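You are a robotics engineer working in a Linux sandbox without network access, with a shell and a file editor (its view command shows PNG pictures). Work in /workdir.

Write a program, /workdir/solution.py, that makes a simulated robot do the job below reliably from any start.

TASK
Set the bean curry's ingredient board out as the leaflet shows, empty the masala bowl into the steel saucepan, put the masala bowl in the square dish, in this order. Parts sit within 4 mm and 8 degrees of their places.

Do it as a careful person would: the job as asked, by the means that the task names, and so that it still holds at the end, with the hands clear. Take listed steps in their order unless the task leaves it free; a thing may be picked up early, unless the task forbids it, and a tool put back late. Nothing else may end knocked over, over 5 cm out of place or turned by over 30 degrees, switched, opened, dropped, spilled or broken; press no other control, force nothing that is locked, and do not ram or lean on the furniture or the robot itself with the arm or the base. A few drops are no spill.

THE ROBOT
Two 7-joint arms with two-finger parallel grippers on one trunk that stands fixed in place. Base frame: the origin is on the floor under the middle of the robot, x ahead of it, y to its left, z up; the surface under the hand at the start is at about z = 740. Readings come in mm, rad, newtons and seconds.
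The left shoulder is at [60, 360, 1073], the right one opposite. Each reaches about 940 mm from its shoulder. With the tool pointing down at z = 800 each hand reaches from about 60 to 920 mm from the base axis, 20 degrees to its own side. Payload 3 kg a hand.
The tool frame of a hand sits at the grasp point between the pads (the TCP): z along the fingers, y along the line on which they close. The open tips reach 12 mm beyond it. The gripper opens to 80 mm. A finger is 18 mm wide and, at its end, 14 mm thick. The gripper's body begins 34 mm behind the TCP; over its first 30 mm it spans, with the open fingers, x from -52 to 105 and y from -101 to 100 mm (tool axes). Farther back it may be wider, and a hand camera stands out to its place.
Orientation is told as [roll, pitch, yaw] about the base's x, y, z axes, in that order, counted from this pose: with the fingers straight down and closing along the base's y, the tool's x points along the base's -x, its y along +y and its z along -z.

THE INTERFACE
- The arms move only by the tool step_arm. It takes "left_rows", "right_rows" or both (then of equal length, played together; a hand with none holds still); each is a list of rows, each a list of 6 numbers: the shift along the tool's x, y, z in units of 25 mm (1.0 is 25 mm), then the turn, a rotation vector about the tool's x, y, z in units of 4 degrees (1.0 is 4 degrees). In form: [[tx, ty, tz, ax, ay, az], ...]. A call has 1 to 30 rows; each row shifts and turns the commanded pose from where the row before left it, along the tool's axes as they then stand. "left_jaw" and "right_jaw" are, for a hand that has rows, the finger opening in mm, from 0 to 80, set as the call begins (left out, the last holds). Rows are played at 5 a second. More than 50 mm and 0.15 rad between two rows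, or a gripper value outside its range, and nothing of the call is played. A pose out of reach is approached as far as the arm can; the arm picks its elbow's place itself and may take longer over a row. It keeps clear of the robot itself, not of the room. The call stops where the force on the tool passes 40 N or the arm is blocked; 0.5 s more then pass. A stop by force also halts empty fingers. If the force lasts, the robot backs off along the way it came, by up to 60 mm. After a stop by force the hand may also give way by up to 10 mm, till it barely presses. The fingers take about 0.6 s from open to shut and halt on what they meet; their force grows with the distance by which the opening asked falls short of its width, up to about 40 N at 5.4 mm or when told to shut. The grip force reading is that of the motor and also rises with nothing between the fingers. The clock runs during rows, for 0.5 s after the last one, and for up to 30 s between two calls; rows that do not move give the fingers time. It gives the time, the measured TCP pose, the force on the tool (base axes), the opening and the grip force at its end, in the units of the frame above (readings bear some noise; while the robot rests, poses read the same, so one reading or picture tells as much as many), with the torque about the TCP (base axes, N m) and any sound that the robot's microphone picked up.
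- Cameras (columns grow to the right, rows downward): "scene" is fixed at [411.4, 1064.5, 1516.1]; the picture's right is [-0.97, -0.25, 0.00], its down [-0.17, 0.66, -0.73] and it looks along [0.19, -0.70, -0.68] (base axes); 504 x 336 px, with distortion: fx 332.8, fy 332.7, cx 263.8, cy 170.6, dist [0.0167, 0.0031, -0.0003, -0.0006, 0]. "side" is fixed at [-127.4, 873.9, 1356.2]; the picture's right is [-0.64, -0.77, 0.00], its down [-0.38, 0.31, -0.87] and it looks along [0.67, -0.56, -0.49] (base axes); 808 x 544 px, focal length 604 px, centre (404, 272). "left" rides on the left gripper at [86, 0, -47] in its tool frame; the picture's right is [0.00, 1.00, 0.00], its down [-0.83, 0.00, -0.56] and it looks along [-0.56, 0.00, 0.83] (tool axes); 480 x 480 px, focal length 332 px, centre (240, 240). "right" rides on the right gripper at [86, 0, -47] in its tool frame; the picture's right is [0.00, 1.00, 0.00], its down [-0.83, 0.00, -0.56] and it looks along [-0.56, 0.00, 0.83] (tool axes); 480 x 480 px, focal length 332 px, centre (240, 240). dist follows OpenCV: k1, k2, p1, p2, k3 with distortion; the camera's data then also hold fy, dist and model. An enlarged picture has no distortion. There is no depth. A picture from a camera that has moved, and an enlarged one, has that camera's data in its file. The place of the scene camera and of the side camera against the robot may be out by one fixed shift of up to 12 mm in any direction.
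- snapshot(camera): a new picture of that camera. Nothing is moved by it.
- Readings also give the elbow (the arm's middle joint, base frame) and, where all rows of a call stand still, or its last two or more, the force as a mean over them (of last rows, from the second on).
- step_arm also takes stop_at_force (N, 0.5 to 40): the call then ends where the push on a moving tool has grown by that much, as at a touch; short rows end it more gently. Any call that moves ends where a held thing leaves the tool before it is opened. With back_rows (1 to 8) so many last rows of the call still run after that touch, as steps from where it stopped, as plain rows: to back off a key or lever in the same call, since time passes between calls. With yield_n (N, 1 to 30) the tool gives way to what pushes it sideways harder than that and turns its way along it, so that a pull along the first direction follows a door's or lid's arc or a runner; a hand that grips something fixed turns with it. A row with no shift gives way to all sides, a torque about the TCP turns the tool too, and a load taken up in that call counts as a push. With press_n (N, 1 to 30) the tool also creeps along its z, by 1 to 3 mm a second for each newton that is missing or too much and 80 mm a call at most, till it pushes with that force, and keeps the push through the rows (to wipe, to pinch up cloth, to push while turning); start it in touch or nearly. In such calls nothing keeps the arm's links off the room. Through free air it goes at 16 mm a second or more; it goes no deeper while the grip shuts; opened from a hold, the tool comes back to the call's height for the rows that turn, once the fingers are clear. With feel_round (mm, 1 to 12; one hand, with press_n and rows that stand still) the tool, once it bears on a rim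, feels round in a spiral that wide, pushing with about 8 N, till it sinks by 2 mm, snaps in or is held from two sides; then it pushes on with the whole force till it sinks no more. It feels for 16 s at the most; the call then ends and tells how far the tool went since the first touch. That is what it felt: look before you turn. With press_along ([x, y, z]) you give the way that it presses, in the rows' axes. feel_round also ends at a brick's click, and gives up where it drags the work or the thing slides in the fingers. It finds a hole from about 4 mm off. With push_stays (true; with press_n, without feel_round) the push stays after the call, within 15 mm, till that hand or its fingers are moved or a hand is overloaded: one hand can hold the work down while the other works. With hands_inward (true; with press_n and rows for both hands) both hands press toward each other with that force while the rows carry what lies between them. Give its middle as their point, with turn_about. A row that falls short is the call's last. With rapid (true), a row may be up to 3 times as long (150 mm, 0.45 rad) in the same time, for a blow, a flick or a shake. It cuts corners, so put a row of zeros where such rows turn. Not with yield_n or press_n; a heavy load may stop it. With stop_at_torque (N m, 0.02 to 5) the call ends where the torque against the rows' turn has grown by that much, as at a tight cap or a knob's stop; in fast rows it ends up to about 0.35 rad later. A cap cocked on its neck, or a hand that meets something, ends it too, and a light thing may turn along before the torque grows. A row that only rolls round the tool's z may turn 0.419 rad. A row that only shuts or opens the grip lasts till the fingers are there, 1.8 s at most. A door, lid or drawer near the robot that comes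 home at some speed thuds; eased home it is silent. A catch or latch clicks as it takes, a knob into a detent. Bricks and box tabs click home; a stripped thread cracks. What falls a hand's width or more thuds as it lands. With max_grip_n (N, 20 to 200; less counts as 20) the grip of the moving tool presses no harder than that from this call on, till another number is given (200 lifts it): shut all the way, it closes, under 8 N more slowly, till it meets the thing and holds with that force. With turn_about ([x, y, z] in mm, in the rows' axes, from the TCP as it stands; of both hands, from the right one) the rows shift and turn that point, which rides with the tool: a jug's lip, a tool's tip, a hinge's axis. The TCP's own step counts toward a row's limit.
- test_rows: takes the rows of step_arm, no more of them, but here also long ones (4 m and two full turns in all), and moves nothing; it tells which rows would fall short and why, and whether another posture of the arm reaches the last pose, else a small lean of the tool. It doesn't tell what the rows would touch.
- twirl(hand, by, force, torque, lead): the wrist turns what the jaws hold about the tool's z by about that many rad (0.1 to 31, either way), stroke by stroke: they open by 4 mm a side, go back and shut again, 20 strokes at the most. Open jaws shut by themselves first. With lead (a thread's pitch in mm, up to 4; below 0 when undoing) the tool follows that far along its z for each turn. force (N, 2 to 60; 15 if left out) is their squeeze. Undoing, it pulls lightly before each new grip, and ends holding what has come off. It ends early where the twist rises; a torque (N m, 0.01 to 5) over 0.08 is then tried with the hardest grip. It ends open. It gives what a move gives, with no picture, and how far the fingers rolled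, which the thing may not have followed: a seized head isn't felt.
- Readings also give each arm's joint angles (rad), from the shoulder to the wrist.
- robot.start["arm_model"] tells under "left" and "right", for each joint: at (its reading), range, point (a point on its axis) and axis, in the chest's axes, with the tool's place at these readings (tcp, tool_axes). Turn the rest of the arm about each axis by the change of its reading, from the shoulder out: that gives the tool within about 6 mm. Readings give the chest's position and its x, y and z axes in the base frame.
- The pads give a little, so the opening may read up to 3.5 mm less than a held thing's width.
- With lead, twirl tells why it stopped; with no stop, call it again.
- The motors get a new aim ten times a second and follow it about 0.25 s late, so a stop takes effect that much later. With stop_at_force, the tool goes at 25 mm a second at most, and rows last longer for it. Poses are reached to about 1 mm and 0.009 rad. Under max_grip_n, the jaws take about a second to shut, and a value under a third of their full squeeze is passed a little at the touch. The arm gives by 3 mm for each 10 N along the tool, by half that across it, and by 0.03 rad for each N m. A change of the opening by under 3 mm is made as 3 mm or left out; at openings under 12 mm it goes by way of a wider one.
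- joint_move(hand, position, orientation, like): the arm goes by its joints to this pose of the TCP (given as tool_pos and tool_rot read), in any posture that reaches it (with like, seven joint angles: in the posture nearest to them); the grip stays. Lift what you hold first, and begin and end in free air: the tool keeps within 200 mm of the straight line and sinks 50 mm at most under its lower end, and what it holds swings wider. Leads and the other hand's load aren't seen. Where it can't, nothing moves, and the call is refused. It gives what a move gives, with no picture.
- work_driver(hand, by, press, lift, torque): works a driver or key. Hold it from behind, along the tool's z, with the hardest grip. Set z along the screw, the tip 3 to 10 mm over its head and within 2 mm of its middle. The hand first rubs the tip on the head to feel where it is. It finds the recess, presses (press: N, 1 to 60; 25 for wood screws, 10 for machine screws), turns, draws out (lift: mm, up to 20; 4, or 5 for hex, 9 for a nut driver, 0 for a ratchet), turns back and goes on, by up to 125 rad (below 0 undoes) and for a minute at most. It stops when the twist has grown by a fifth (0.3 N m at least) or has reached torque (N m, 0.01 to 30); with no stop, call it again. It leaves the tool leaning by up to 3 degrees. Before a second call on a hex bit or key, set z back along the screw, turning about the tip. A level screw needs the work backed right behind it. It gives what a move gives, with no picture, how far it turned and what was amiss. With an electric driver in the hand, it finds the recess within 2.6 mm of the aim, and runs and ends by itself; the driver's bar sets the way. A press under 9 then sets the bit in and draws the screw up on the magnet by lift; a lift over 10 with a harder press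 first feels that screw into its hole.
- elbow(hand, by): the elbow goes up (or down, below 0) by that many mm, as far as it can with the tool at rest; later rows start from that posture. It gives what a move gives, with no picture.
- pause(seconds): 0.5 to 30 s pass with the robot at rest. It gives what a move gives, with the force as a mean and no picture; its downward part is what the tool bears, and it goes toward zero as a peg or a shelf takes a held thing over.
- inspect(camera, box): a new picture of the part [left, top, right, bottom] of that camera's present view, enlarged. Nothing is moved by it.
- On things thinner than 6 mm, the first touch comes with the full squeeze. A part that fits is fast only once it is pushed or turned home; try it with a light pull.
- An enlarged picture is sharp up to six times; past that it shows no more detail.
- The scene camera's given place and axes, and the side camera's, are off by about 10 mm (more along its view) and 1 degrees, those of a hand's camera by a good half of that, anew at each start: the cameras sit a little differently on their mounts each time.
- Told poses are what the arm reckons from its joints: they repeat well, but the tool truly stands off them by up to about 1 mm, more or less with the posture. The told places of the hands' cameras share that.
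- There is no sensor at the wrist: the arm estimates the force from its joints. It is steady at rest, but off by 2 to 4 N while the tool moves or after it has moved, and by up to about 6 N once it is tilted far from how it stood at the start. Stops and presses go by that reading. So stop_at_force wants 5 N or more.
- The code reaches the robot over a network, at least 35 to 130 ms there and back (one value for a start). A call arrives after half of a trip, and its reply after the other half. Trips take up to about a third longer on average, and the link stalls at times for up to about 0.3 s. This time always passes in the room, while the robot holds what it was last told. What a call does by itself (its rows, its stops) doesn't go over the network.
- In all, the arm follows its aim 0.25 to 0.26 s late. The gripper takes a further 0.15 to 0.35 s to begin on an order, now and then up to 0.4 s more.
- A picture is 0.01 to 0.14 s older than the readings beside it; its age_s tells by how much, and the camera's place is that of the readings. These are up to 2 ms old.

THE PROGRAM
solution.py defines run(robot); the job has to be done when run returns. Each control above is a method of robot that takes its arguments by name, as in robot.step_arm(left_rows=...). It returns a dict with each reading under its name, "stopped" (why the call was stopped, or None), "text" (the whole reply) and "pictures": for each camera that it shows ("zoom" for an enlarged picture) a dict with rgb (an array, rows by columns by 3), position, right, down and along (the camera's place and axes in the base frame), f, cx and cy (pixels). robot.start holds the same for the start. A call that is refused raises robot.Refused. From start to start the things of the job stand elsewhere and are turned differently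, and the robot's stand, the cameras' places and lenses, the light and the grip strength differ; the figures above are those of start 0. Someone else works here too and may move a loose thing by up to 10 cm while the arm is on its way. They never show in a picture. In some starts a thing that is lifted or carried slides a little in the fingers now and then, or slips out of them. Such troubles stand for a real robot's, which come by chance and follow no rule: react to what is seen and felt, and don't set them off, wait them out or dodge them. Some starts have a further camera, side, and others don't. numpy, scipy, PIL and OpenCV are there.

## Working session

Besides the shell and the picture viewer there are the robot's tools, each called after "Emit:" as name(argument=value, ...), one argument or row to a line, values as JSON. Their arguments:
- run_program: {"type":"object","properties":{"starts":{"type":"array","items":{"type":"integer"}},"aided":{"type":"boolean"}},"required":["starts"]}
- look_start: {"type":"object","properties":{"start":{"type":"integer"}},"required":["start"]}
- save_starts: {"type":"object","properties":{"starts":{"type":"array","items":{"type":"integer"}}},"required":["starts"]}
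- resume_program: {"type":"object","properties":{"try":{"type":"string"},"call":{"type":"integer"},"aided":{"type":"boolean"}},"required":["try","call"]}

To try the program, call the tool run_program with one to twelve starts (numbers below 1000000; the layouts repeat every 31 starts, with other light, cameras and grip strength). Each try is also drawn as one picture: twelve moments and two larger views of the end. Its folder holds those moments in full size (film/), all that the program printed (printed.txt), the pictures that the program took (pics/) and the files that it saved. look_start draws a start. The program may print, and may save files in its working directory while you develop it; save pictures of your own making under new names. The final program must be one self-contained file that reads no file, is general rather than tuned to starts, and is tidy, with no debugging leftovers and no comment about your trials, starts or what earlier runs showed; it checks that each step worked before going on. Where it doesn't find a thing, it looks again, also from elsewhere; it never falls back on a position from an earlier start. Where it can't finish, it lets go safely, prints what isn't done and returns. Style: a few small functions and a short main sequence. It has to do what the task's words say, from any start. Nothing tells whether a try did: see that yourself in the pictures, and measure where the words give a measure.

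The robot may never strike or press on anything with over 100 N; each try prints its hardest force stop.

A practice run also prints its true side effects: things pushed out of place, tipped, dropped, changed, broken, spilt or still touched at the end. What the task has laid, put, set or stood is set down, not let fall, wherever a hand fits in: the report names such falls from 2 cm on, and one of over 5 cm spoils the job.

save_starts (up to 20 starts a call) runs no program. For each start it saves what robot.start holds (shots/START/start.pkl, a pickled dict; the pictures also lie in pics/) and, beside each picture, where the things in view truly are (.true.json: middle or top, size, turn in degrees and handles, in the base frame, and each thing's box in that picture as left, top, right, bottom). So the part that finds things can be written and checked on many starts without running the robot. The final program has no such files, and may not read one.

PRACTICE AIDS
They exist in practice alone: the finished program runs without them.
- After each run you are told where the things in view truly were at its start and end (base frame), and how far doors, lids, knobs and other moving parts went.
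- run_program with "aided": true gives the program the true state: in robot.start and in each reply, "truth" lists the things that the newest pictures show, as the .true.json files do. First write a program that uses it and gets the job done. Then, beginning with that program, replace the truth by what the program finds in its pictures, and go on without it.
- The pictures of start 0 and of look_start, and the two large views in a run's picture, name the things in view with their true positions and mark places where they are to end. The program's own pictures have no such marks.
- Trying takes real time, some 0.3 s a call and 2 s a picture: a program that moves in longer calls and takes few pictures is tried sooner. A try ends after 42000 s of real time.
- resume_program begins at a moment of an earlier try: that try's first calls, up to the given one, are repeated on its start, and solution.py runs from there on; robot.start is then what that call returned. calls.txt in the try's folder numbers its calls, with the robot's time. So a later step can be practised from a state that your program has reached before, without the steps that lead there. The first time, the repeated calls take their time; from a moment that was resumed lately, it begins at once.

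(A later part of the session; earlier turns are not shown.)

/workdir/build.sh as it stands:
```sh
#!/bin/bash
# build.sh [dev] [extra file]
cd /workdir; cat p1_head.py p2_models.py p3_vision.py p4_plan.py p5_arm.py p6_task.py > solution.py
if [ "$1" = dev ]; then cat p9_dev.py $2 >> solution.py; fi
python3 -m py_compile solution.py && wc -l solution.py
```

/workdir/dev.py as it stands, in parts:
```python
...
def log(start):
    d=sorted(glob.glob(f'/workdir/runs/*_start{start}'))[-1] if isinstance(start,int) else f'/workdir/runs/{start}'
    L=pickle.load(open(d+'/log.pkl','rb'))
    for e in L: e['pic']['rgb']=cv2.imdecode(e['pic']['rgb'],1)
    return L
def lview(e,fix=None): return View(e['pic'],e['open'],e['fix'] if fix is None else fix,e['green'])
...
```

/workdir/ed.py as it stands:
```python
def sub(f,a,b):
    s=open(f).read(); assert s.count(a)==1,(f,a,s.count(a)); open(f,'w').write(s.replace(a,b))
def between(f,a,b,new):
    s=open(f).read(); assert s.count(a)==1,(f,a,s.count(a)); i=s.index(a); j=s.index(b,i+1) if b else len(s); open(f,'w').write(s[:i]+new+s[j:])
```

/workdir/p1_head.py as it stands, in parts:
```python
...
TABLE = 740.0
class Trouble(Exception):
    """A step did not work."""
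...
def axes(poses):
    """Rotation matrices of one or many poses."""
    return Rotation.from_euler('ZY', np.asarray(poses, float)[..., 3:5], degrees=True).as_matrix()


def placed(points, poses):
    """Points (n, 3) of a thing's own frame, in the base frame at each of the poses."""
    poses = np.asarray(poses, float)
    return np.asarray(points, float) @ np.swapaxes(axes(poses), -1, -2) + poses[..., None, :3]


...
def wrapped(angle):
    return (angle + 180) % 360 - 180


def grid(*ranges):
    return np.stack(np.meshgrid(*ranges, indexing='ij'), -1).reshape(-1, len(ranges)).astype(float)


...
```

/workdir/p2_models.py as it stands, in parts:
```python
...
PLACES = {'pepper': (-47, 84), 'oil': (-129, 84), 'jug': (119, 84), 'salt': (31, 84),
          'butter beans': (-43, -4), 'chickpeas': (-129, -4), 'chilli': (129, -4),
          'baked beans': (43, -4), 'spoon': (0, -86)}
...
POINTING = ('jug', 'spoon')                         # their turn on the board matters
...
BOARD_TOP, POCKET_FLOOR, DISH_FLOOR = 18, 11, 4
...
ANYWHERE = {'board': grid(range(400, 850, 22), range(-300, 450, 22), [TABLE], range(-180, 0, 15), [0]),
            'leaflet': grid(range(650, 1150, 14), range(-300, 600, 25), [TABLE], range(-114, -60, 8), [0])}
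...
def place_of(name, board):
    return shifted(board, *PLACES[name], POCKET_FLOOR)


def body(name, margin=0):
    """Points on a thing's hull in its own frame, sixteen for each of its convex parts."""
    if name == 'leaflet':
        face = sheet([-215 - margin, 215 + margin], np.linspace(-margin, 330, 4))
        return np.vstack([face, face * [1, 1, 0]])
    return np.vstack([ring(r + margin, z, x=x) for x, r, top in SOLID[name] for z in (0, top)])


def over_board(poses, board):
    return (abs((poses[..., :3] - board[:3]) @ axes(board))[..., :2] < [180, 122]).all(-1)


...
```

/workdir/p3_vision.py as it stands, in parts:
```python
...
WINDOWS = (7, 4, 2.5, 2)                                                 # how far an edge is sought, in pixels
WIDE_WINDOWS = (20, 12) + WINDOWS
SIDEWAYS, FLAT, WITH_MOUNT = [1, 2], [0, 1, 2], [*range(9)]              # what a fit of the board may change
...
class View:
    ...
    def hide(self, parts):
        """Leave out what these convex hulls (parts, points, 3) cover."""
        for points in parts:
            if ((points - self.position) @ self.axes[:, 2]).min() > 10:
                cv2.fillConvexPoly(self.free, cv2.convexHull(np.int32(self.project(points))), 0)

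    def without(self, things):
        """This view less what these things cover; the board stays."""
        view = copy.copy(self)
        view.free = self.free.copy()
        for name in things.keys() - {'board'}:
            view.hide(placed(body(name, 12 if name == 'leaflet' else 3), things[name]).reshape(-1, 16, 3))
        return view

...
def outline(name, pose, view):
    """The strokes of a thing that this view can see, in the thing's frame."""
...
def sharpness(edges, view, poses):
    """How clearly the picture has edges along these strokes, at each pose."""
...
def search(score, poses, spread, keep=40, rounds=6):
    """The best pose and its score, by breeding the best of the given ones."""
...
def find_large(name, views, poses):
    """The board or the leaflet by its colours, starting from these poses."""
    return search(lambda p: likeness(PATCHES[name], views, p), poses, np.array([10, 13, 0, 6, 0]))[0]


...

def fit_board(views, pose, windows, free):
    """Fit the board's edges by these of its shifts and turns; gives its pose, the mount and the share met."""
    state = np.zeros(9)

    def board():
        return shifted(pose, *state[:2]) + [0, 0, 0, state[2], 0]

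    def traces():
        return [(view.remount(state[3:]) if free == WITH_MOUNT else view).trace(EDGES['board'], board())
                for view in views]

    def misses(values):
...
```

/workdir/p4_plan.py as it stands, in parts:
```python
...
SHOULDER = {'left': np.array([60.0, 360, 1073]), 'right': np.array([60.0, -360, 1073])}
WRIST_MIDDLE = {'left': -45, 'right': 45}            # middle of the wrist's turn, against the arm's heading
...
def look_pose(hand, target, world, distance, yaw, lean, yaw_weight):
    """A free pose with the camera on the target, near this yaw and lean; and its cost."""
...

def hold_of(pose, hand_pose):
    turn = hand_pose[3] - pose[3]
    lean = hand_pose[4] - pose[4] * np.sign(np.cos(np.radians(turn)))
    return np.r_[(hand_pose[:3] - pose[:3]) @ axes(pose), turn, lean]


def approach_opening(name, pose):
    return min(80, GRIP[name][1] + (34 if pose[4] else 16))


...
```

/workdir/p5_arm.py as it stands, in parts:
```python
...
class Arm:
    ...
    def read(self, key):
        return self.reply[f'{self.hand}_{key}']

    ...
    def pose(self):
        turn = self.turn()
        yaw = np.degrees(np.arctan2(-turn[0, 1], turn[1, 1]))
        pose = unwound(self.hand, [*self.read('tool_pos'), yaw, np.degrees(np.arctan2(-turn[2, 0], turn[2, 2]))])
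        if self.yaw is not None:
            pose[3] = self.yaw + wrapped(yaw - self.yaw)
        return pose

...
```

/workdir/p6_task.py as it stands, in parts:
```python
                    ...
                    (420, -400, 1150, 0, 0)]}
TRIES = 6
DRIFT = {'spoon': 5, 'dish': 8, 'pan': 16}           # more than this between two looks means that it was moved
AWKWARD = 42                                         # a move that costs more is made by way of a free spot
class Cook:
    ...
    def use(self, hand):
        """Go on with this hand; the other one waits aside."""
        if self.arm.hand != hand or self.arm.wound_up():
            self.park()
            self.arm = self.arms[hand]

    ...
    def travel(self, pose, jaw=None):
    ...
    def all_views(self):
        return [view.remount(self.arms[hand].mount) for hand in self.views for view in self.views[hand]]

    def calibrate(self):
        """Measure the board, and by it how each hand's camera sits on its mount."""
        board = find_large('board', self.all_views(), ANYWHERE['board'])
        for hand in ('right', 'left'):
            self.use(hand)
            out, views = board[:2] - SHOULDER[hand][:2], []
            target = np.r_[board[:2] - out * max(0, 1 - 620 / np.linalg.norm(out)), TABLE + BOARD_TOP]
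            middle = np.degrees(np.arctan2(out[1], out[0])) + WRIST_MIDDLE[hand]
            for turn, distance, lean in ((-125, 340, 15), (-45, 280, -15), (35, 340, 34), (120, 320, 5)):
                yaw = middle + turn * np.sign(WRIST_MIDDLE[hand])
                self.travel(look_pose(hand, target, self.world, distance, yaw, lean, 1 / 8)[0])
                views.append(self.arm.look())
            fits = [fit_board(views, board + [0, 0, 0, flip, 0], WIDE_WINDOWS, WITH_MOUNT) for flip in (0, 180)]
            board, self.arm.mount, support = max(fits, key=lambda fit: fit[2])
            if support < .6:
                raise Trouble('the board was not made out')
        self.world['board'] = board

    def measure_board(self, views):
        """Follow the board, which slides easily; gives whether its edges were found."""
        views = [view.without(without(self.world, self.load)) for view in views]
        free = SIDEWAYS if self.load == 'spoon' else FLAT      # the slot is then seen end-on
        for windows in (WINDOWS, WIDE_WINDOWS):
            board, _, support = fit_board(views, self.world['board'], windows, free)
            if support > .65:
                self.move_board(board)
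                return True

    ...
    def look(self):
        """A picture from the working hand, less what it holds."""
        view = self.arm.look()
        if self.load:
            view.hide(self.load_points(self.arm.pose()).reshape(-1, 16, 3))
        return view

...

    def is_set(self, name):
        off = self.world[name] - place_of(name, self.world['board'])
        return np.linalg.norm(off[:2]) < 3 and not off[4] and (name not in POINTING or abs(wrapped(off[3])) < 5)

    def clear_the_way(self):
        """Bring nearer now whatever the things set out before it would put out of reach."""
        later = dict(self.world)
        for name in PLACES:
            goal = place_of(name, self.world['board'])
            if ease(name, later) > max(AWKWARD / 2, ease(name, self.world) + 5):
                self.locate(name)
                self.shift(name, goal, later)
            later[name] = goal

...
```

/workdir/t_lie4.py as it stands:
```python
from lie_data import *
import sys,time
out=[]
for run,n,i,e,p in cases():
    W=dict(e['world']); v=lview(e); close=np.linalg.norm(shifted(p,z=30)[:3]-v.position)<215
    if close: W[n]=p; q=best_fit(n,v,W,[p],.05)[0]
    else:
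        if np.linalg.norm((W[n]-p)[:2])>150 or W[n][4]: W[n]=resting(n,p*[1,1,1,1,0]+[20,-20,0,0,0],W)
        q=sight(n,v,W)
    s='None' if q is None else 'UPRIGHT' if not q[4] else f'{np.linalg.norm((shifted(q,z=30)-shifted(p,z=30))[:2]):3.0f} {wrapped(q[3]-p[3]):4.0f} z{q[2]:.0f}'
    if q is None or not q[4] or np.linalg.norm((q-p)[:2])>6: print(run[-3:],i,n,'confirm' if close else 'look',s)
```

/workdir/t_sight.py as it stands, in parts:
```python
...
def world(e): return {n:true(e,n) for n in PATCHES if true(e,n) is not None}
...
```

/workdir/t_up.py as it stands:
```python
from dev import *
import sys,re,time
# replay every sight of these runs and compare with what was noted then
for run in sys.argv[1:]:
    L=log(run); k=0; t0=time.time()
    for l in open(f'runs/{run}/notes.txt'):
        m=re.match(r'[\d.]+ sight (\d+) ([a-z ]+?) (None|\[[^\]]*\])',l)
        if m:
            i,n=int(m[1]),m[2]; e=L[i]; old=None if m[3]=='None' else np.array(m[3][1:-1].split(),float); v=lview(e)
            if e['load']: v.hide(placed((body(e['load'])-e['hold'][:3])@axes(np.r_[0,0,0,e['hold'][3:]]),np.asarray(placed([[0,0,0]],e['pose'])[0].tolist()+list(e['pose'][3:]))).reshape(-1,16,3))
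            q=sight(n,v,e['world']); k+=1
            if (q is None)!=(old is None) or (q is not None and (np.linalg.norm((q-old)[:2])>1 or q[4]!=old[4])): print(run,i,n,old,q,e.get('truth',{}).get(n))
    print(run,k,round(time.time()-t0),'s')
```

View /workdir/v/a.png

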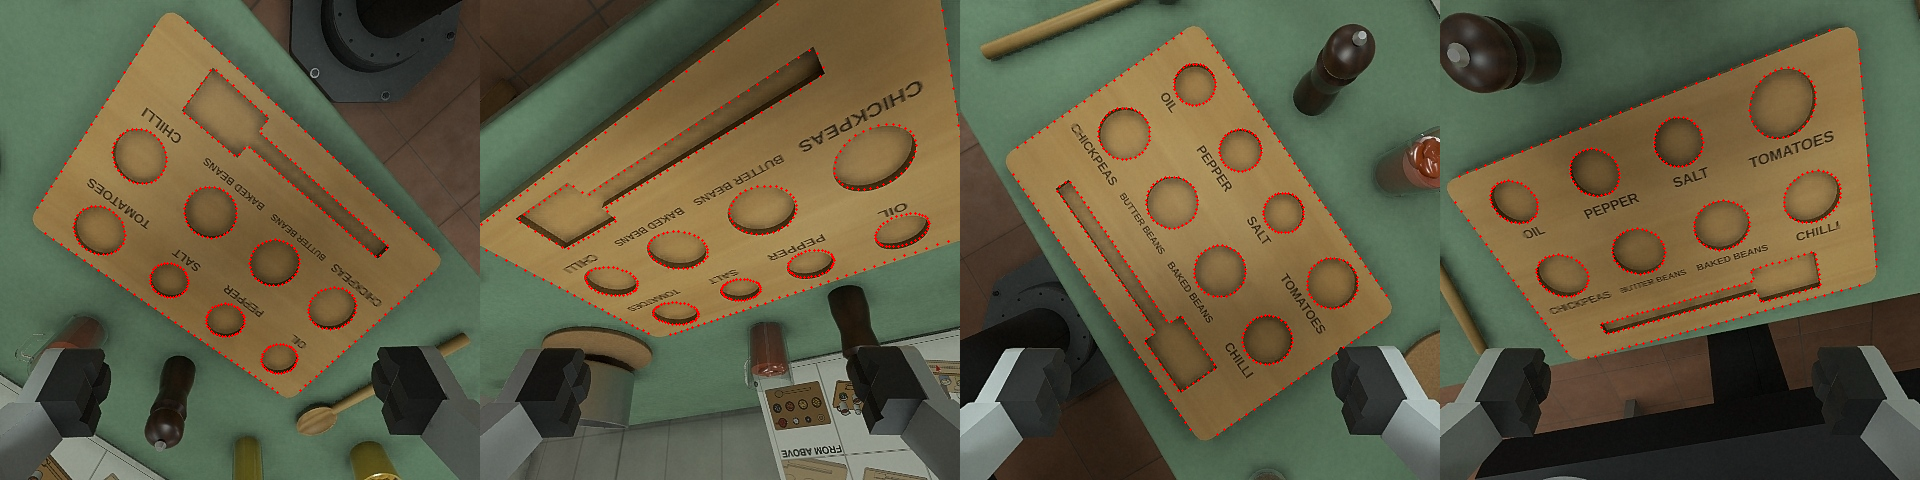

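```bash
cd /workdir; cat > t_cal2.py <<'EOF'
from dev import *
import sys,re
def errs(run,L,hand,m,b):
    out=[]
    for i,e in enumerate(L):
        if e['hand']==hand and e['tag']=='look' and e['load'] in PLACES and e['load']!='spoon' and over_board(e['pose'],b) and e['pose'][2]<900:
            n=e['load']; v=lview(e,m); v.hide(placed(placed((body(n)-e['hold'][:3])@axes(np.r_[0,0,0,e['hold'][3:]]),np.zeros(5)),e['pose']).reshape(-1,16,3))
            v=v.without(without(e['world'],n)); q,_,s=fit_board([v],b,WIDE_WINDOWS,FLAT)
            T=e['truth']['board']; T0=L[8]['truth']['board']
            if s>.6: out.append(np.r_[(place_of(n,q)-place_of(n,b))[:2]-(T-T0)[:2],s])
    return np.array(out).reshape(-1,3)
for run in sys.argv[1:]:
    L=log(run); T=L[8]['truth']['board']; b0=np.r_[T[:2],740,T[3],0]; s=run[-3:]
    for name,sets in (('4',{'right':range(8,12),'left':range(12,16)}),('8',{'right':[*range(4,12)],'left':[0,1,2,3,*range(12,16)]})):
        s+=f'\n  {name}:'
        for hand in ('right','left'):
            b,m,sup=fit_board([lview(L[i],np.zeros(6)) for i in sets[hand]],b0,WIDE_WINDOWS,WITH_MOUNT); E=errs(run,L,hand,m,b)
            s+=f' {hand[0]} d{(b-b0)[[0,1,3]].round(1)} sup {sup:.2f} roll {m[5]:5.2f} n{len(E):2} '+(f'rms {np.sqrt((E[:,:2]**2).sum(1).mean()):.1f} max {np.hypot(*E[:,:2].T).max():.1f}' if len(E) else '')
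    print(re.sub(r'\[ *','[',re.sub(r'(?<=[\d.]) +(?=[-\d\]])',' ',s)),flush=True)
EOF
(python3 t_cal2.py 019_start113 019_start109 019_start112 019_start114 019_start108 019_start111 > o1.txt & python3 t_cal2.py 019_start115 019_start116 019_start117 019_start118 019_start120 019_start122 >o2.txt; wait); cat o1.txt o2.txt
```

```text
113
  4: r d[0.6 -0.2 -0.8] sup 0.97 roll -0.34 n 2 rms 0.5 max 0.5 l d[1. 2.6 -2. ] sup 0.87 roll  1.75 n12 rms 3.8 max 6.4
  8: r d[0.6 -0.1 -0.4] sup 0.96 roll -0.69 n 2 rms 0.3 max 0.4 l d[1. 2.6 0. ] sup 0.85 roll -0.12 n13 rms 3.3 max 4.9
109
  4: r d[-0.8 -1. 0.4] sup 0.92 roll  0.01 n 0  l d[1.4 -1.5 0.1] sup 0.99 roll -0.09 n14 rms 0.8 max 1.3
  8: r d[-0.6 -1. 0.3] sup 0.94 roll  0.13 n 0  l d[1.5 -1.3 0.3] sup 0.96 roll -0.30 n14 rms 0.8 max 1.4
112
  4: r d[0.6 1. -0.3] sup 0.95 roll  0.03 n 2 rms 0.8 max 0.9 l d[-0.4 0.1 -0.1] sup 0.99 roll -0.06 n10 rms 1.3 max 2.3
  8: r d[0.5 1. -0.3] sup 0.96 roll  0.06 n 2 rms 0.7 max 0.7 l d[-0.5 0.1 -0.4] sup 1.00 roll  0.21 n10 rms 0.7 max 1.2
114
  4: r d[0.2 1. -0. ] sup 0.99 roll  0.11 n 3 rms 0.3 max 0.4 l d[0.3 -0.2 0.1] sup 0.99 roll -0.60 n10 rms 0.5 max 0.7
  8: r d[0.1 1. 0. ] sup 0.99 roll  0.06 n 2 rms 0.4 max 0.4 l d[0.3 -0.3 -0.1] sup 0.99 roll -0.51 n10 rms 0.4 max 0.6
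108
  4: r d[1.6 0.4 0. ] sup 0.95 roll  0.29 n 2 rms 0.6 max 0.7 l d[-0.3 0.1 -0.3] sup 0.99 roll -0.25 n11 rms 0.6 max 0.8
  8: r d[1.6 0.4 -0. ] sup 0.97 roll  0.32 n 2 rms 0.9 max 1.0 l d[-0.2 0.3 -0. ] sup 0.99 roll -0.54 n11 rms 0.4 max 0.6
111
  4: r d[0.7 -0. 0.6] sup 0.96 roll -0.02 n 0  l d[-0.1 -0.4 0.4] sup 1.00 roll  0.15 n12 rms 0.7 max 2.0
  8: r d[0.8 -0.2 0.3] sup 0.97 roll  0.25 n 0  l d[-0.1 -0.4 0.4] sup 1.00 roll  0.17 n12 rms 0.7 max 1.9
115
  4: r d[-0. -0.4 -0.2] sup 0.97 roll -0.64 n 2 rms 0.7 max 0.8 l d[-1.8 0. -0.3] sup 0.98 roll -0.28 n 8 rms 0.6 max 1.1
  8: r d[-0.1 -0.4 -0.2] sup 0.98 roll -0.59 n 2 rms 0.8 max 0.9 l d[-1.8 0.1 -0.3] sup 0.99 roll -0.34 n 8 rms 0.7 max 0.9
116
  4: r d[0.3 -0.6 0. ] sup 0.99 roll -0.02 n 2 rms 0.5 max 0.5 l d[-0.6 -0.1 -0.3] sup 0.99 roll -0.45 n10 rms 0.3 max 0.5
  8: r d[0.4 -0.7 -0.1] sup 0.99 roll  0.13 n 2 rms 0.5 max 0.6 l d[-0.6 -0.1 -0.2] sup 0.99 roll -0.55 n10 rms 0.3 max 0.4
117
  4: r d[-0. 0.2 0.4] sup 0.97 roll -0.36 n 0  l d[0.4 -2.2 0.3] sup 0.98 roll -0.03 n11 rms 1.0 max 1.9
  8: r d[0.3 -0.1 0.1] sup 0.99 roll -0.15 n 0  l d[0.4 -2.2 0. ] sup 0.98 roll  0.19 n11 rms 0.6 max 1.6
118
  4: r d[0.5 1.2 0. ] sup 0.95 roll  0.19 n 0  l d[-0.9 -0.3 0.1] sup 0.98 roll  0.39 n12 rms 0.9 max 1.4
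  8: r d[0.5 1.2 0. ] sup 0.96 roll  0.23 n 0  l d[-0.9 -0.3 -0.1] sup 0.99 roll  0.48 n12 rms 0.8 max 1.2
120
  4: r d[-1.1 1.2 1. ] sup 0.81 roll -0.17 n 0  l d[0.5 -0.6 0.6] sup 1.00 roll -0.28 n13 rms 0.8 max 2.4
  8: r d[-0.5 0.5 0.4] sup 0.84 roll  0.47 n 0  l d[0.6 -0.6 0.5] sup 1.00 roll -0.22 n13 rms 0.8 max 2.6
122
  4: r d[0.1 -1. -0.4] sup 0.95 roll  0.05 n 2 rms 0.6 max 0.6 l d[-0.4 -0.3 -0.3] sup 0.98 roll  0.20 n11 rms 0.8 max 1.7
  8: r d[0. -0.9 -0.3] sup 0.96 roll -0.04 n 2 rms 0.6 max 0.7 l d[-0.3 -0.2 -0.5] sup 0.99 roll  0.35 n11 rms 0.6 max 1.7
```

```bash
cd /workdir; cat > t1.py <<'EOF'
from dev import *
exec(open('t_cal2.py').read().split('for run in')[0])
L=log(113); b0=np.array([543.3,24.1,740,-85.3,0])
for idx in ([12,13,14,15],[0,1,2,3,12,13,14,15],[0,1,2,3,12,14,15]):
    b,m,s=fit_board([lview(L[i],np.zeros(6)) for i in idx],b0,WIDE_WINDOWS,WITH_MOUNT); print(idx,b,m,round(s,2))
    print('  per view',[(i,*(lambda q,_,s:((q-b0)[[0,1,3]].round(1).tolist(),round(float(s),2)))(*fit_board([lview(L[i],m)],b,WINDOWS,FLAT))) for i in idx])
    print('  hover',errs(0,L,'left',m,b0)[:,:2].round(1).tolist())
for i in range(16): print(i,np.degrees(L[i]['q']).round(),L[i]['pic'].get('age_s'))
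EOF
python3 t1.py
```

```text
[12, 13, 14, 15] [543.94  26.57 740.   -87.01   0.  ] [ 3.29  1.93 -1.55 -0.13 -0.5   1.72] 0.88
  per view [(12, [0.6, 2.5, -1.7], 1.0), (13, [-0.4, 1.9, -2.0], 0.8), (14, [0.9, 2.4, -1.6], 0.97), (15, [0.5, 2.7, -1.7], 1.0)]
  hover [[1.1, 0.6], [1.3, 2.2], [2.2, 3.8], [1.2, 3.6], [0.7, 3.3], [-0.4, 4.5], [-0.6, 4.1], [0.6, 3.2], [1.5, 2.2], [0.7, 2.2], [-0.2, 0.1]]
[0, 1, 2, 3, 12, 13, 14, 15] [543.98  26.66 740.   -85.     0.  ] [-3.    3.56 -1.57  0.14  0.53 -0.12] 0.85
  per view [(0, [0.6, 2.1, 0.3], 1.0), (1, [0.9, 2.9, 0.5], 1.0), (2, [0.7, 2.6, 0.3], 0.0), (3, [0.7, 2.6, 0.3], 0.0), (12, [0.6, 2.5, 0.3], 1.0), (13, [-0.3, -0.0, 0.2], 0.96), (14, [0.9, 2.3, 0.3], 0.98), (15, [0.4, 3.3, 0.4], 0.99)]
  hover [[-2.3, 2.3], [-1.9, 2.7], [-2.7, 0.9], [-2.7, 0.2], [-0.9, 0.6], [-1.2, -0.1], [0.6, 0.5], [0.7, 0.4], [-1.1, -0.1], [-0.7, -0.0], [-0.1, -1.0], [-0.3, -1.3], [-1.7, 1.8]]
[0, 1, 2, 3, 12, 14, 15] [544.03  26.67 740.   -85.     0.  ] [-3.3   3.21 -1.51  0.09  0.57 -0.1 ] 0.95
  per view [(0, [0.7, 2.2, 0.3], 1.0), (1, [1.0, 2.9, 0.5], 0.99), (2, [0.7, 2.6, 0.3], 0.0), (3, [0.7, 2.6, 0.3], 0.0), (12, [0.6, 2.5, 0.3], 1.0), (14, [0.8, 2.4, 0.2], 0.99), (15, [0.5, 3.4, 0.4], 0.99)]
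  hover [[-2.4, 2.5], [-1.9, 3.1], [-2.9, 0.9], [-3.0, 0.3], [-1.2, 0.6], [-1.5, -0.1], [0.5, 0.4], [0.5, 0.3], [-1.3, -0.2], [-1.0, -0.1], [-0.3, -1.0], [-0.7, -1.3], [-1.5, 1.9]]
0 [ 13. -28.  13. 134.   6.  73.  22.] 0.036
1 [ 8. 24.  8. 75.  0. 93. 15.] 0.035
2 [-11.  24.  -3.  75.  -2.  92. -14.] 0.037
3 [-18. -27. -10. 134.  -4.  73. -25.] 0.027
4 [ 18. -20.  17. 127.   6.  72.  33.] 0.029
5 [13. 31. 11. 65. -1. 96. 23.] 0.028
6 [-5. 20.  2. 81. -1. 91. -3.] 0.031
7 [ -6. -36.   0. 141.   0.  75.  -6.] 0.021
8 [ 11.  17.  30. 108.   6.  63.  67.] 0.02
9 [ 11.   2.  26. 148.   4.  15. -12.] 0.042
10 [ 26.  26.  31.  96. -44.  82. -50.] 0.03
11 [  -0.   33.   44.   96.  -29.   57. -142.] 0.043
12 [  1.  13.  36. 114.   9.  58.  76.] 0.039
13 [ -0.  -2.  36. 152.  -2.  15.   9.] 0.041
14 [ 19.  20.  33. 105. -43.  78. -51.] 0.051
15 [  -7.   30.   46.  102.  -28.   55. -145.] 0.054
```

```bash
cd /workdir; cat > e1.py <<'EOF'
from ed import *
between('p6_task.py',"    def calibrate(self):","    def measure_board(",'''    def calibrate(self):
        """Measure the board, and by it how each hand's camera sits on its mount."""
        board = find_large('board', self.all_views(), ANYWHERE['board'])
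        for hand in ('right', 'left'):
            self.use(hand)
            out, views = board[:2] - SHOULDER[hand][:2], list(self.views[hand])
            target = np.r_[board[:2] - out * max(0, 1 - 620 / np.linalg.norm(out)), TABLE + BOARD_TOP]
            middle = np.degrees(np.arctan2(out[1], out[0])) + WRIST_MIDDLE[hand]
            for turn, distance, lean in FAR_LOOKS + NEAR_LOOKS:
                yaw = middle + turn * np.sign(WRIST_MIDDLE[hand])
                self.travel(look_pose(hand, target, self.world, distance, yaw, lean, 1 / 8)[0])
                views.append(self.arm.look())
            far = views[:-len(NEAR_LOOKS)]
            fits = [fit_board(far, board + [0, 0, 0, flip, 0], WIDE_WINDOWS, WITH_MOUNT) for flip in (0, 180)]
            board, mount, _ = max(fits, key=lambda fit: fit[2])
            board, self.arm.mount, support = fit_board(views, board, WINDOWS, WITH_MOUNT, mount)
            if support < .6:
                raise Trouble('the board was not made out')
        self.world['board'] = board

''')
sub('p6_task.py',"TRIES = 6\n","FAR_LOOKS = ((35, 340, 34), (-125, 340, 15))         # turn of the wrist, distance and lean\nNEAR_LOOKS = ((-125, 215, 5), (-45, 215, 5), (35, 215, 5), (120, 215, 5))\nTRIES = 6\n")
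sub('p3_vision.py',"def fit_board(views, pose, windows, free):","def fit_board(views, pose, windows, free, mount=(0,) * 6):")
sub('p3_vision.py',"    state = np.zeros(9)\n","    state = np.r_[0.0, 0, 0, mount]\n")
between('p4_plan.py',"def hold_of(","def approach_opening(",'''def hold_of(pose, hand_pose):
    """The hold after the jaws have shut, which draws the thing to the middle between them."""
    turn, offset, closing = hand_pose[3] - pose[3], hand_pose[:3] - pose[:3], axes(hand_pose)[:, 1]
    lean = hand_pose[4] - pose[4] * np.sign(np.cos(np.radians(turn)))
    return np.r_[(offset - closing * (offset @ closing)) @ axes(pose), turn, lean]


''')
EOF
python3 e1.py; cat > t1.py <<'EOF'
from dev import *
import re
for run in sorted(glob.glob('runs/01[579]_*')):
    L=log(run[5:]); out=[]
    for l in open(f'{run}/notes.txt'):
        m=re.match(r'[\d.]+ sight (\d+) (spoon) (\[[^\]]*\])',l)
        if m:
            e=L[int(m[1])]; p=np.array(m[3][1:-1].split(),float); v=lview(e)
            if p[2]>745 and e['pose'][4]>20:
                E=outline('spoon',p,v); q,s=search(lambda P:sharpness(E,v,P),p+grid([0],[0],range(-3,9),[0],np.linspace(-2,2,5)),np.array([.8,.8,1.5,.3,.7]),20,7)
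                T=e.get('truth',{}).get('spoon'); off=(q-place_of('spoon',e['world']['board']))[:3]@axes(e['world']['board'])
                out.append(f"fit off {off.round(1)} lean {q[4]:.1f} s {s:.2f} T {None if T is None else T[[2,4]]}")
    print(run[5:],*out)
EOF
python3 t1.py | sed -E 's/ +/ /g'
```

```text
015_start100 fit off [-0.4 -1.6 2.9] lean 1.8 s 1.92 T [758. 0.]
015_start102 fit off [-1.8 -0.1 2.4] lean 1.1 s 1.96 T [758. 0.]
015_start103 fit off [-1.3 -0.7 1.9] lean 0.9 s 1.93 T [758. 0.]
015_start94 fit off [ 2.3 -0.9 3.1] lean 1.8 s 1.99 T [758. 0.]
015_start95 fit off [-1.7 -0.4 1.8] lean 0.9 s 1.92 T [758. 0.]
015_start96 fit off [ 1.3 -1.4 3.1] lean 1.7 s 1.93 T [758. 0.]
015_start97 fit off [ 0.2 -0.8 2.7] lean 1.9 s 1.74 T [758. 0.]
015_start99 fit off [ 0.9 -0.5 0.2] lean 1.0 s 1.62 T [758. 0.]
017_start104 fit off [-2.5 -0.4 1.9] lean 1.3 s 2.08 T [758. 0.]
017_start105 fit off [ 3.3 -1.5 4.3] lean 1.3 s 1.69 T [758. 0.] fit off [ 3.8 -1.4 2.7] lean 2.2 s 1.74 T [758. 0.] fit off [-0.7 -0.4 3. ] lean 1.6 s 1.92 T [758. 0.]
017_start106 fit off [-0. -0.3 2.4] lean 1.7 s 1.87 T [758. 0.]
017_start107
017_start119 fit off [ 0.1 -1. 2.2] lean 2.1 s 1.84 T [758. 0.]
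017_start123 fit off [-1.4 -1.3 2.9] lean 2.0 s 1.64 T [758. 0.]
017_start96 fit off [ 0.7 -0.4 2.5] lean 2.1 s 1.99 T [758. 0.]
017_start99 fit off [ 0.9 -0.7 2.1] lean 0.4 s 1.64 T [758. 0.]
019_start108 fit off [-1.4 -0.1 4.9] lean 2.5 s 2.01 T [758. 0.]
019_start109 fit off [-1. -0.1 1.9] lean 1.1 s 1.85 T [758. 0.]
019_start111 fit off [ 0.8 -0.2 3. ] lean 2.0 s 1.95 T [758. 0.]
019_start112 fit off [ 1.3 -0.7 3. ] lean 2.0 s 1.78 T [758. 0.]
019_start113 fit off [-0.7 1.1 2.4] lean 1.8 s 1.74 T [761. 2.] fit off [-3.1 -1. 1.6] lean 1.4 s 1.72 T [761. 2.]
019_start114 fit off [-1.7 -0.1 3.4] lean 2.1 s 2.01 T [758. 0.]
019_start115 fit off [ 0.9 -0.9 2.9] lean 2.1 s 1.84 T [758. 0.]
019_start116 fit off [ 0.1 -1.1 2.7] lean 1.8 s 1.76 T [758. 0.]
019_start117 fit off [-0.1 -0.6 3.1] lean 1.6 s 1.79 T [758. 0.]
019_start118 fit off [ 0.4 -0.8 2.9] lean 1.9 s 1.88 T [758. 0.]
019_start120 fit off [-0.1 -1. 3.5] lean 1.7 s 1.92 T [758. 0.]
019_start122 fit off [0.1 1.4 2.7] lean 2.1 s 1.67 T [758. 0.]
```

```bash
cd /workdir; python3 - <<'EOF'
import glob,re,numpy as np
for run in sorted(glob.glob('runs/01[579]_*')):
    t=open(run+'/notes.txt').read(); end=re.search(r'spoon(\[[^\]]*\]) bowl',t); yaw=re.findall(r'fit_board \d+ \[([^\]]*)\]',t)[-1].split()[2]; a=np.radians(float(yaw))
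    o=[np.array(m.split(),float) for m in re.findall(r'is_set spoon \[([^\]]*)\]',t)]
    print(run[-9:],[[round(v[0]*np.cos(a)+v[1]*np.sin(a),1),round(-v[0]*np.sin(a)+v[1]*np.cos(a),1),round((v[3]+180)%360-180,1)] for v in o],end and end[1])
EOF
```

```text
_start100 [[np.float64(-0.1), np.float64(-1.3), np.float64(0.1)]] [0.0, -1.1, 758.0, 0.0]
_start102 [[np.float64(-2.0), np.float64(0.0), np.float64(0.7)]] [-1.5, 1.0, 758.0, 0.0]
_start103 [[np.float64(-1.0), np.float64(-0.5), np.float64(0.6)]] [-0.5, -0.0, 758.0, 0.0]
5_start94 [[np.float64(-1.3), np.float64(-1.6), np.float64(-0.1)]] [-1.0, -1.0, 758.0, 0.0]
5_start95 [[np.float64(-1.3), np.float64(-0.2), np.float64(0.5)]] [-2.5, -0.1, 758.0, 0.0]
5_start96 [[np.float64(1.0), np.float64(-1.3), np.float64(0.0)]] [1.0, -1.0, 758.0, 0.0]
5_start97 [[np.float64(0.6), np.float64(-0.8), np.float64(0.3)]] [1.0, -0.0, 758.0, 0.0]
5_start99 [[np.float64(1.0), np.float64(-0.5), np.float64(0.7)]] [2.0, -0.0, 758.0, 0.0]
_start104 [[np.float64(-2.6), np.float64(-0.6), np.float64(0.5)]] [-3.0, -0.2, 758.0, -1.0]
_start105 [[np.float64(3.4), np.float64(-1.1), np.float64(0.5)], [np.float64(3.5), np.float64(-1.4), np.float64(0.3)], [np.float64(-0.4), np.float64(-0.1), np.float64(0.6)]] [0.4, 0.7, 758.0, 0.0]
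_start106 [[np.float64(0.7), np.float64(-0.1), np.float64(0.6)]] [-0.6, 0.6, 758.0, 0.0]
_start107 [] [-224.9, 76.1, 747.0, 91.0]
_start119 [[np.float64(0.8), np.float64(-1.0), np.float64(0.2)]] [-0.0, 0.0, 758.0, 0.0]
_start123 [[np.float64(0.5), np.float64(-1.0), np.float64(0.6)]] [1.0, -1.0, 758.0, 0.0]
7_start96 [[np.float64(0.0), np.float64(-0.6), np.float64(0.6)]] [1.0, -0.0, 758.0, 0.0]
7_start99 [[np.float64(1.8), np.float64(-0.4), np.float64(0.6)]] [2.0, -0.0, 758.0, 0.0]
_start108 [[np.float64(-0.5), np.float64(-0.6), np.float64(0.6)]] [-0.0, 0.0, 758.0, 0.0]
_start109 [[np.float64(-1.5), np.float64(-0.2), np.float64(0.6)]] [-0.5, 1.0, 758.0, 0.0]
_start111 [[np.float64(1.1), np.float64(-0.2), np.float64(0.7)]] [1.0, -0.0, 758.0, 1.0]
_start112 [[np.float64(1.2), np.float64(-1.0), np.float64(0.2)]] [2.0, -0.1, 758.0, 0.0]
_start113 [[np.float64(-2.9), np.float64(-0.9), np.float64(0.2)], [np.float64(-2.6), np.float64(-0.9), np.float64(0.3)], [np.float64(-2.6), np.float64(-0.9), np.float64(0.3)]] [-3.4, 1.0, 761.0, -2.0]
_start114 [[np.float64(-1.1), np.float64(-0.5), np.float64(0.5)]] [-1.0, 0.0, 758.0, 0.0]
_start115 [[np.float64(0.2), np.float64(-0.9), np.float64(0.1)]] [1.0, -0.3, 758.0, -1.0]
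_start116 [[np.float64(0.3), np.float64(-0.9), np.float64(0.3)]] [0.4, -0.7, 758.0, 0.0]
_start117 [[np.float64(0.4), np.float64(-0.9), np.float64(0.4)]] [1.0, -0.0, 758.0, 0.0]
_start118 [[np.float64(0.8), np.float64(-0.3), np.float64(0.4)]] [1.0, -0.0, 758.0, 0.0]
_start120 [[np.float64(0.7), np.float64(-1.0), np.float64(0.3)]] [1.5, -0.2, 758.0, 0.0]
_start122 [[np.float64(0.6), np.float64(1.7), np.float64(0.0)]] [0.5, 0.9, 758.0, 0.0]
```

```bash
cd /workdir; cat > e1.py <<'EOF'
from ed import *
between('p6_task.py',"    def is_set(self, name):","    def clear_the_way(",'''    def is_set(self, name):
        off = self.world[name] - place_of(name, self.world['board'])
        limit = SLOT_PLAY if name == 'spoon' and len(self.failed) < TRIES / 2 else 3.2
        return np.linalg.norm(off[:2]) < limit and not off[4] and (name not in POINTING or abs(wrapped(off[3])) < 5)

''')
sub('p6_task.py',"TRIES = 6\n","TRIES = 6\nSLOT_PLAY = 2.4                                      # a spoon that is farther off may lie on the slot's rim\n")
EOF
python3 e1.py; python3 t_lie4.py; python3 t_up.py 019_start108 019_start120 019_start122; sed -n 1,200p fake.py | head -30; ./build.sh dev
```

```text
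108 47 jug look  12    1 z768
108 67 salt look   6    6 z760
108 85 chickpeas look  10 -172 z782
108 93 chickpeas look  93  145 z787
108 94 chickpeas look 105 -131 z787
108 95 chickpeas look  93   47 z787
109 57 jug look  12 -176 z768
111 45 jug confirm   6    0 z777
111 47 jug look   7    6 z772
111 48 jug look   6    1 z777
111 49 jug look   5    4 z777
t90 32 jug look   9   -1 z768
019_start108 34 salt [903.6 285.8 759.5   9.6  90. ] [833.21 365.63 740.     0.     0.  ] [833. 366. 776. -34.   0.]
019_start108 38 10 s
019_start120 34 salt [891.4 369.  759.5  13.6  90. ] [806.39 377.44 740.     0.     0.  ] [ 806.  377.  776. -113.    0.]
019_start120 35 11 s
019_start122 34 salt [876.1 284.3 759.5  -2.3  90. ] [809.1  368.63 740.     0.     0.  ] [809. 368. 776.  41.   0.]
019_start122 35 12 s
# kinematic stand-in: python3 fake.py LAYOUT [event...]  events: topple:NAME  move:NAME  board
import sys
from t_plan2 import layout
from util import *
G={}
for _f in ('p1_head','p2_models','p3_vision','p4_plan','p5_arm','p6_task'): exec(compile(open(f'/workdir/{_f}.py').read(),_f,'exec'),G)
globals().update({k:v for k,v in G.items() if not k.startswith('__')})
np.set_printoptions(suppress=True,precision=1,linewidth=170)
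class Fake:
    class Refused(Exception): pass
    def __init__(s,i,ev):
        s.T=layout(i); s.ev=set(ev); s.P={'left':np.array([375.,375,1149]),'right':np.array([484.,-34,1185])}; s.R={h:np.eye(3) for h in s.P}; s.jaw={h:80. for h in s.P}; s.held={h:None for h in s.P}; s.t=0; s.n=0; s.pics=0; s.minroom=(99,)
        s.start=s.reply(); s.rgb=np.full((48,48,3),(90,140,100),np.uint8).repeat(10,0).repeat(10,1)
    def reply(s,stopped=None):
        r=dict(time=s.t,stopped=stopped,text='')
        for h in s.P:
            r[h+'_tool_pos']=s.P[h].tolist(); r[h+'_tool_rot']=Rotation.from_matrix(s.R[h]).as_euler('xyz').tolist()
            r[h+'_opening']=GRIP[s.held[h][0]][1] if s.held[h] else s.jaw[h]; r[h+'_grip_force']=30 if s.held[h] else 0; r[h+'_force']=[0,0,0]; r[h+'_joint angles']=[0]*7
        return r
    def upd(s,h):
        n,p,R=s.held[h]; M=s.R[h]@R; up=M[:,2]
        if up[2]>.9: s.T[n]=np.r_[s.P[h]+s.R[h]@p,np.degrees(np.arctan2(M[1,0],M[0,0])),0]
        else: s.T[n]=np.r_[s.P[h]+s.R[h]@p,np.degrees(np.arctan2(up[1],up[0])),np.degrees(np.arccos(up[2]))]
    def step_arm(s,stop_at_force=None,press_n=None,**k):
        h='left' if 'left_rows' in k else 'right'; rows=np.array(k[h+'_rows']); s.n+=1; s.t+=.5
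        assert 1<=len(rows)<=30 and np.isfinite(rows).all() and np.linalg.norm(rows[:,:3],axis=1).max()<=2 and np.linalg.norm(rows[:,3:],axis=1).max()*4<=8.59,rows
        if h+'_jaw' in k:
            s.jaw[h]=j=k[h+'_jaw']
            if s.held[h] and j>GRIP[s.held[h][0]][1]:
                n=s.held[h][0]; s.held[h]=None; z=s.T[n][2]; s.T[n]=resting(n,s.T[n],s.T)
1324 solution.py
```

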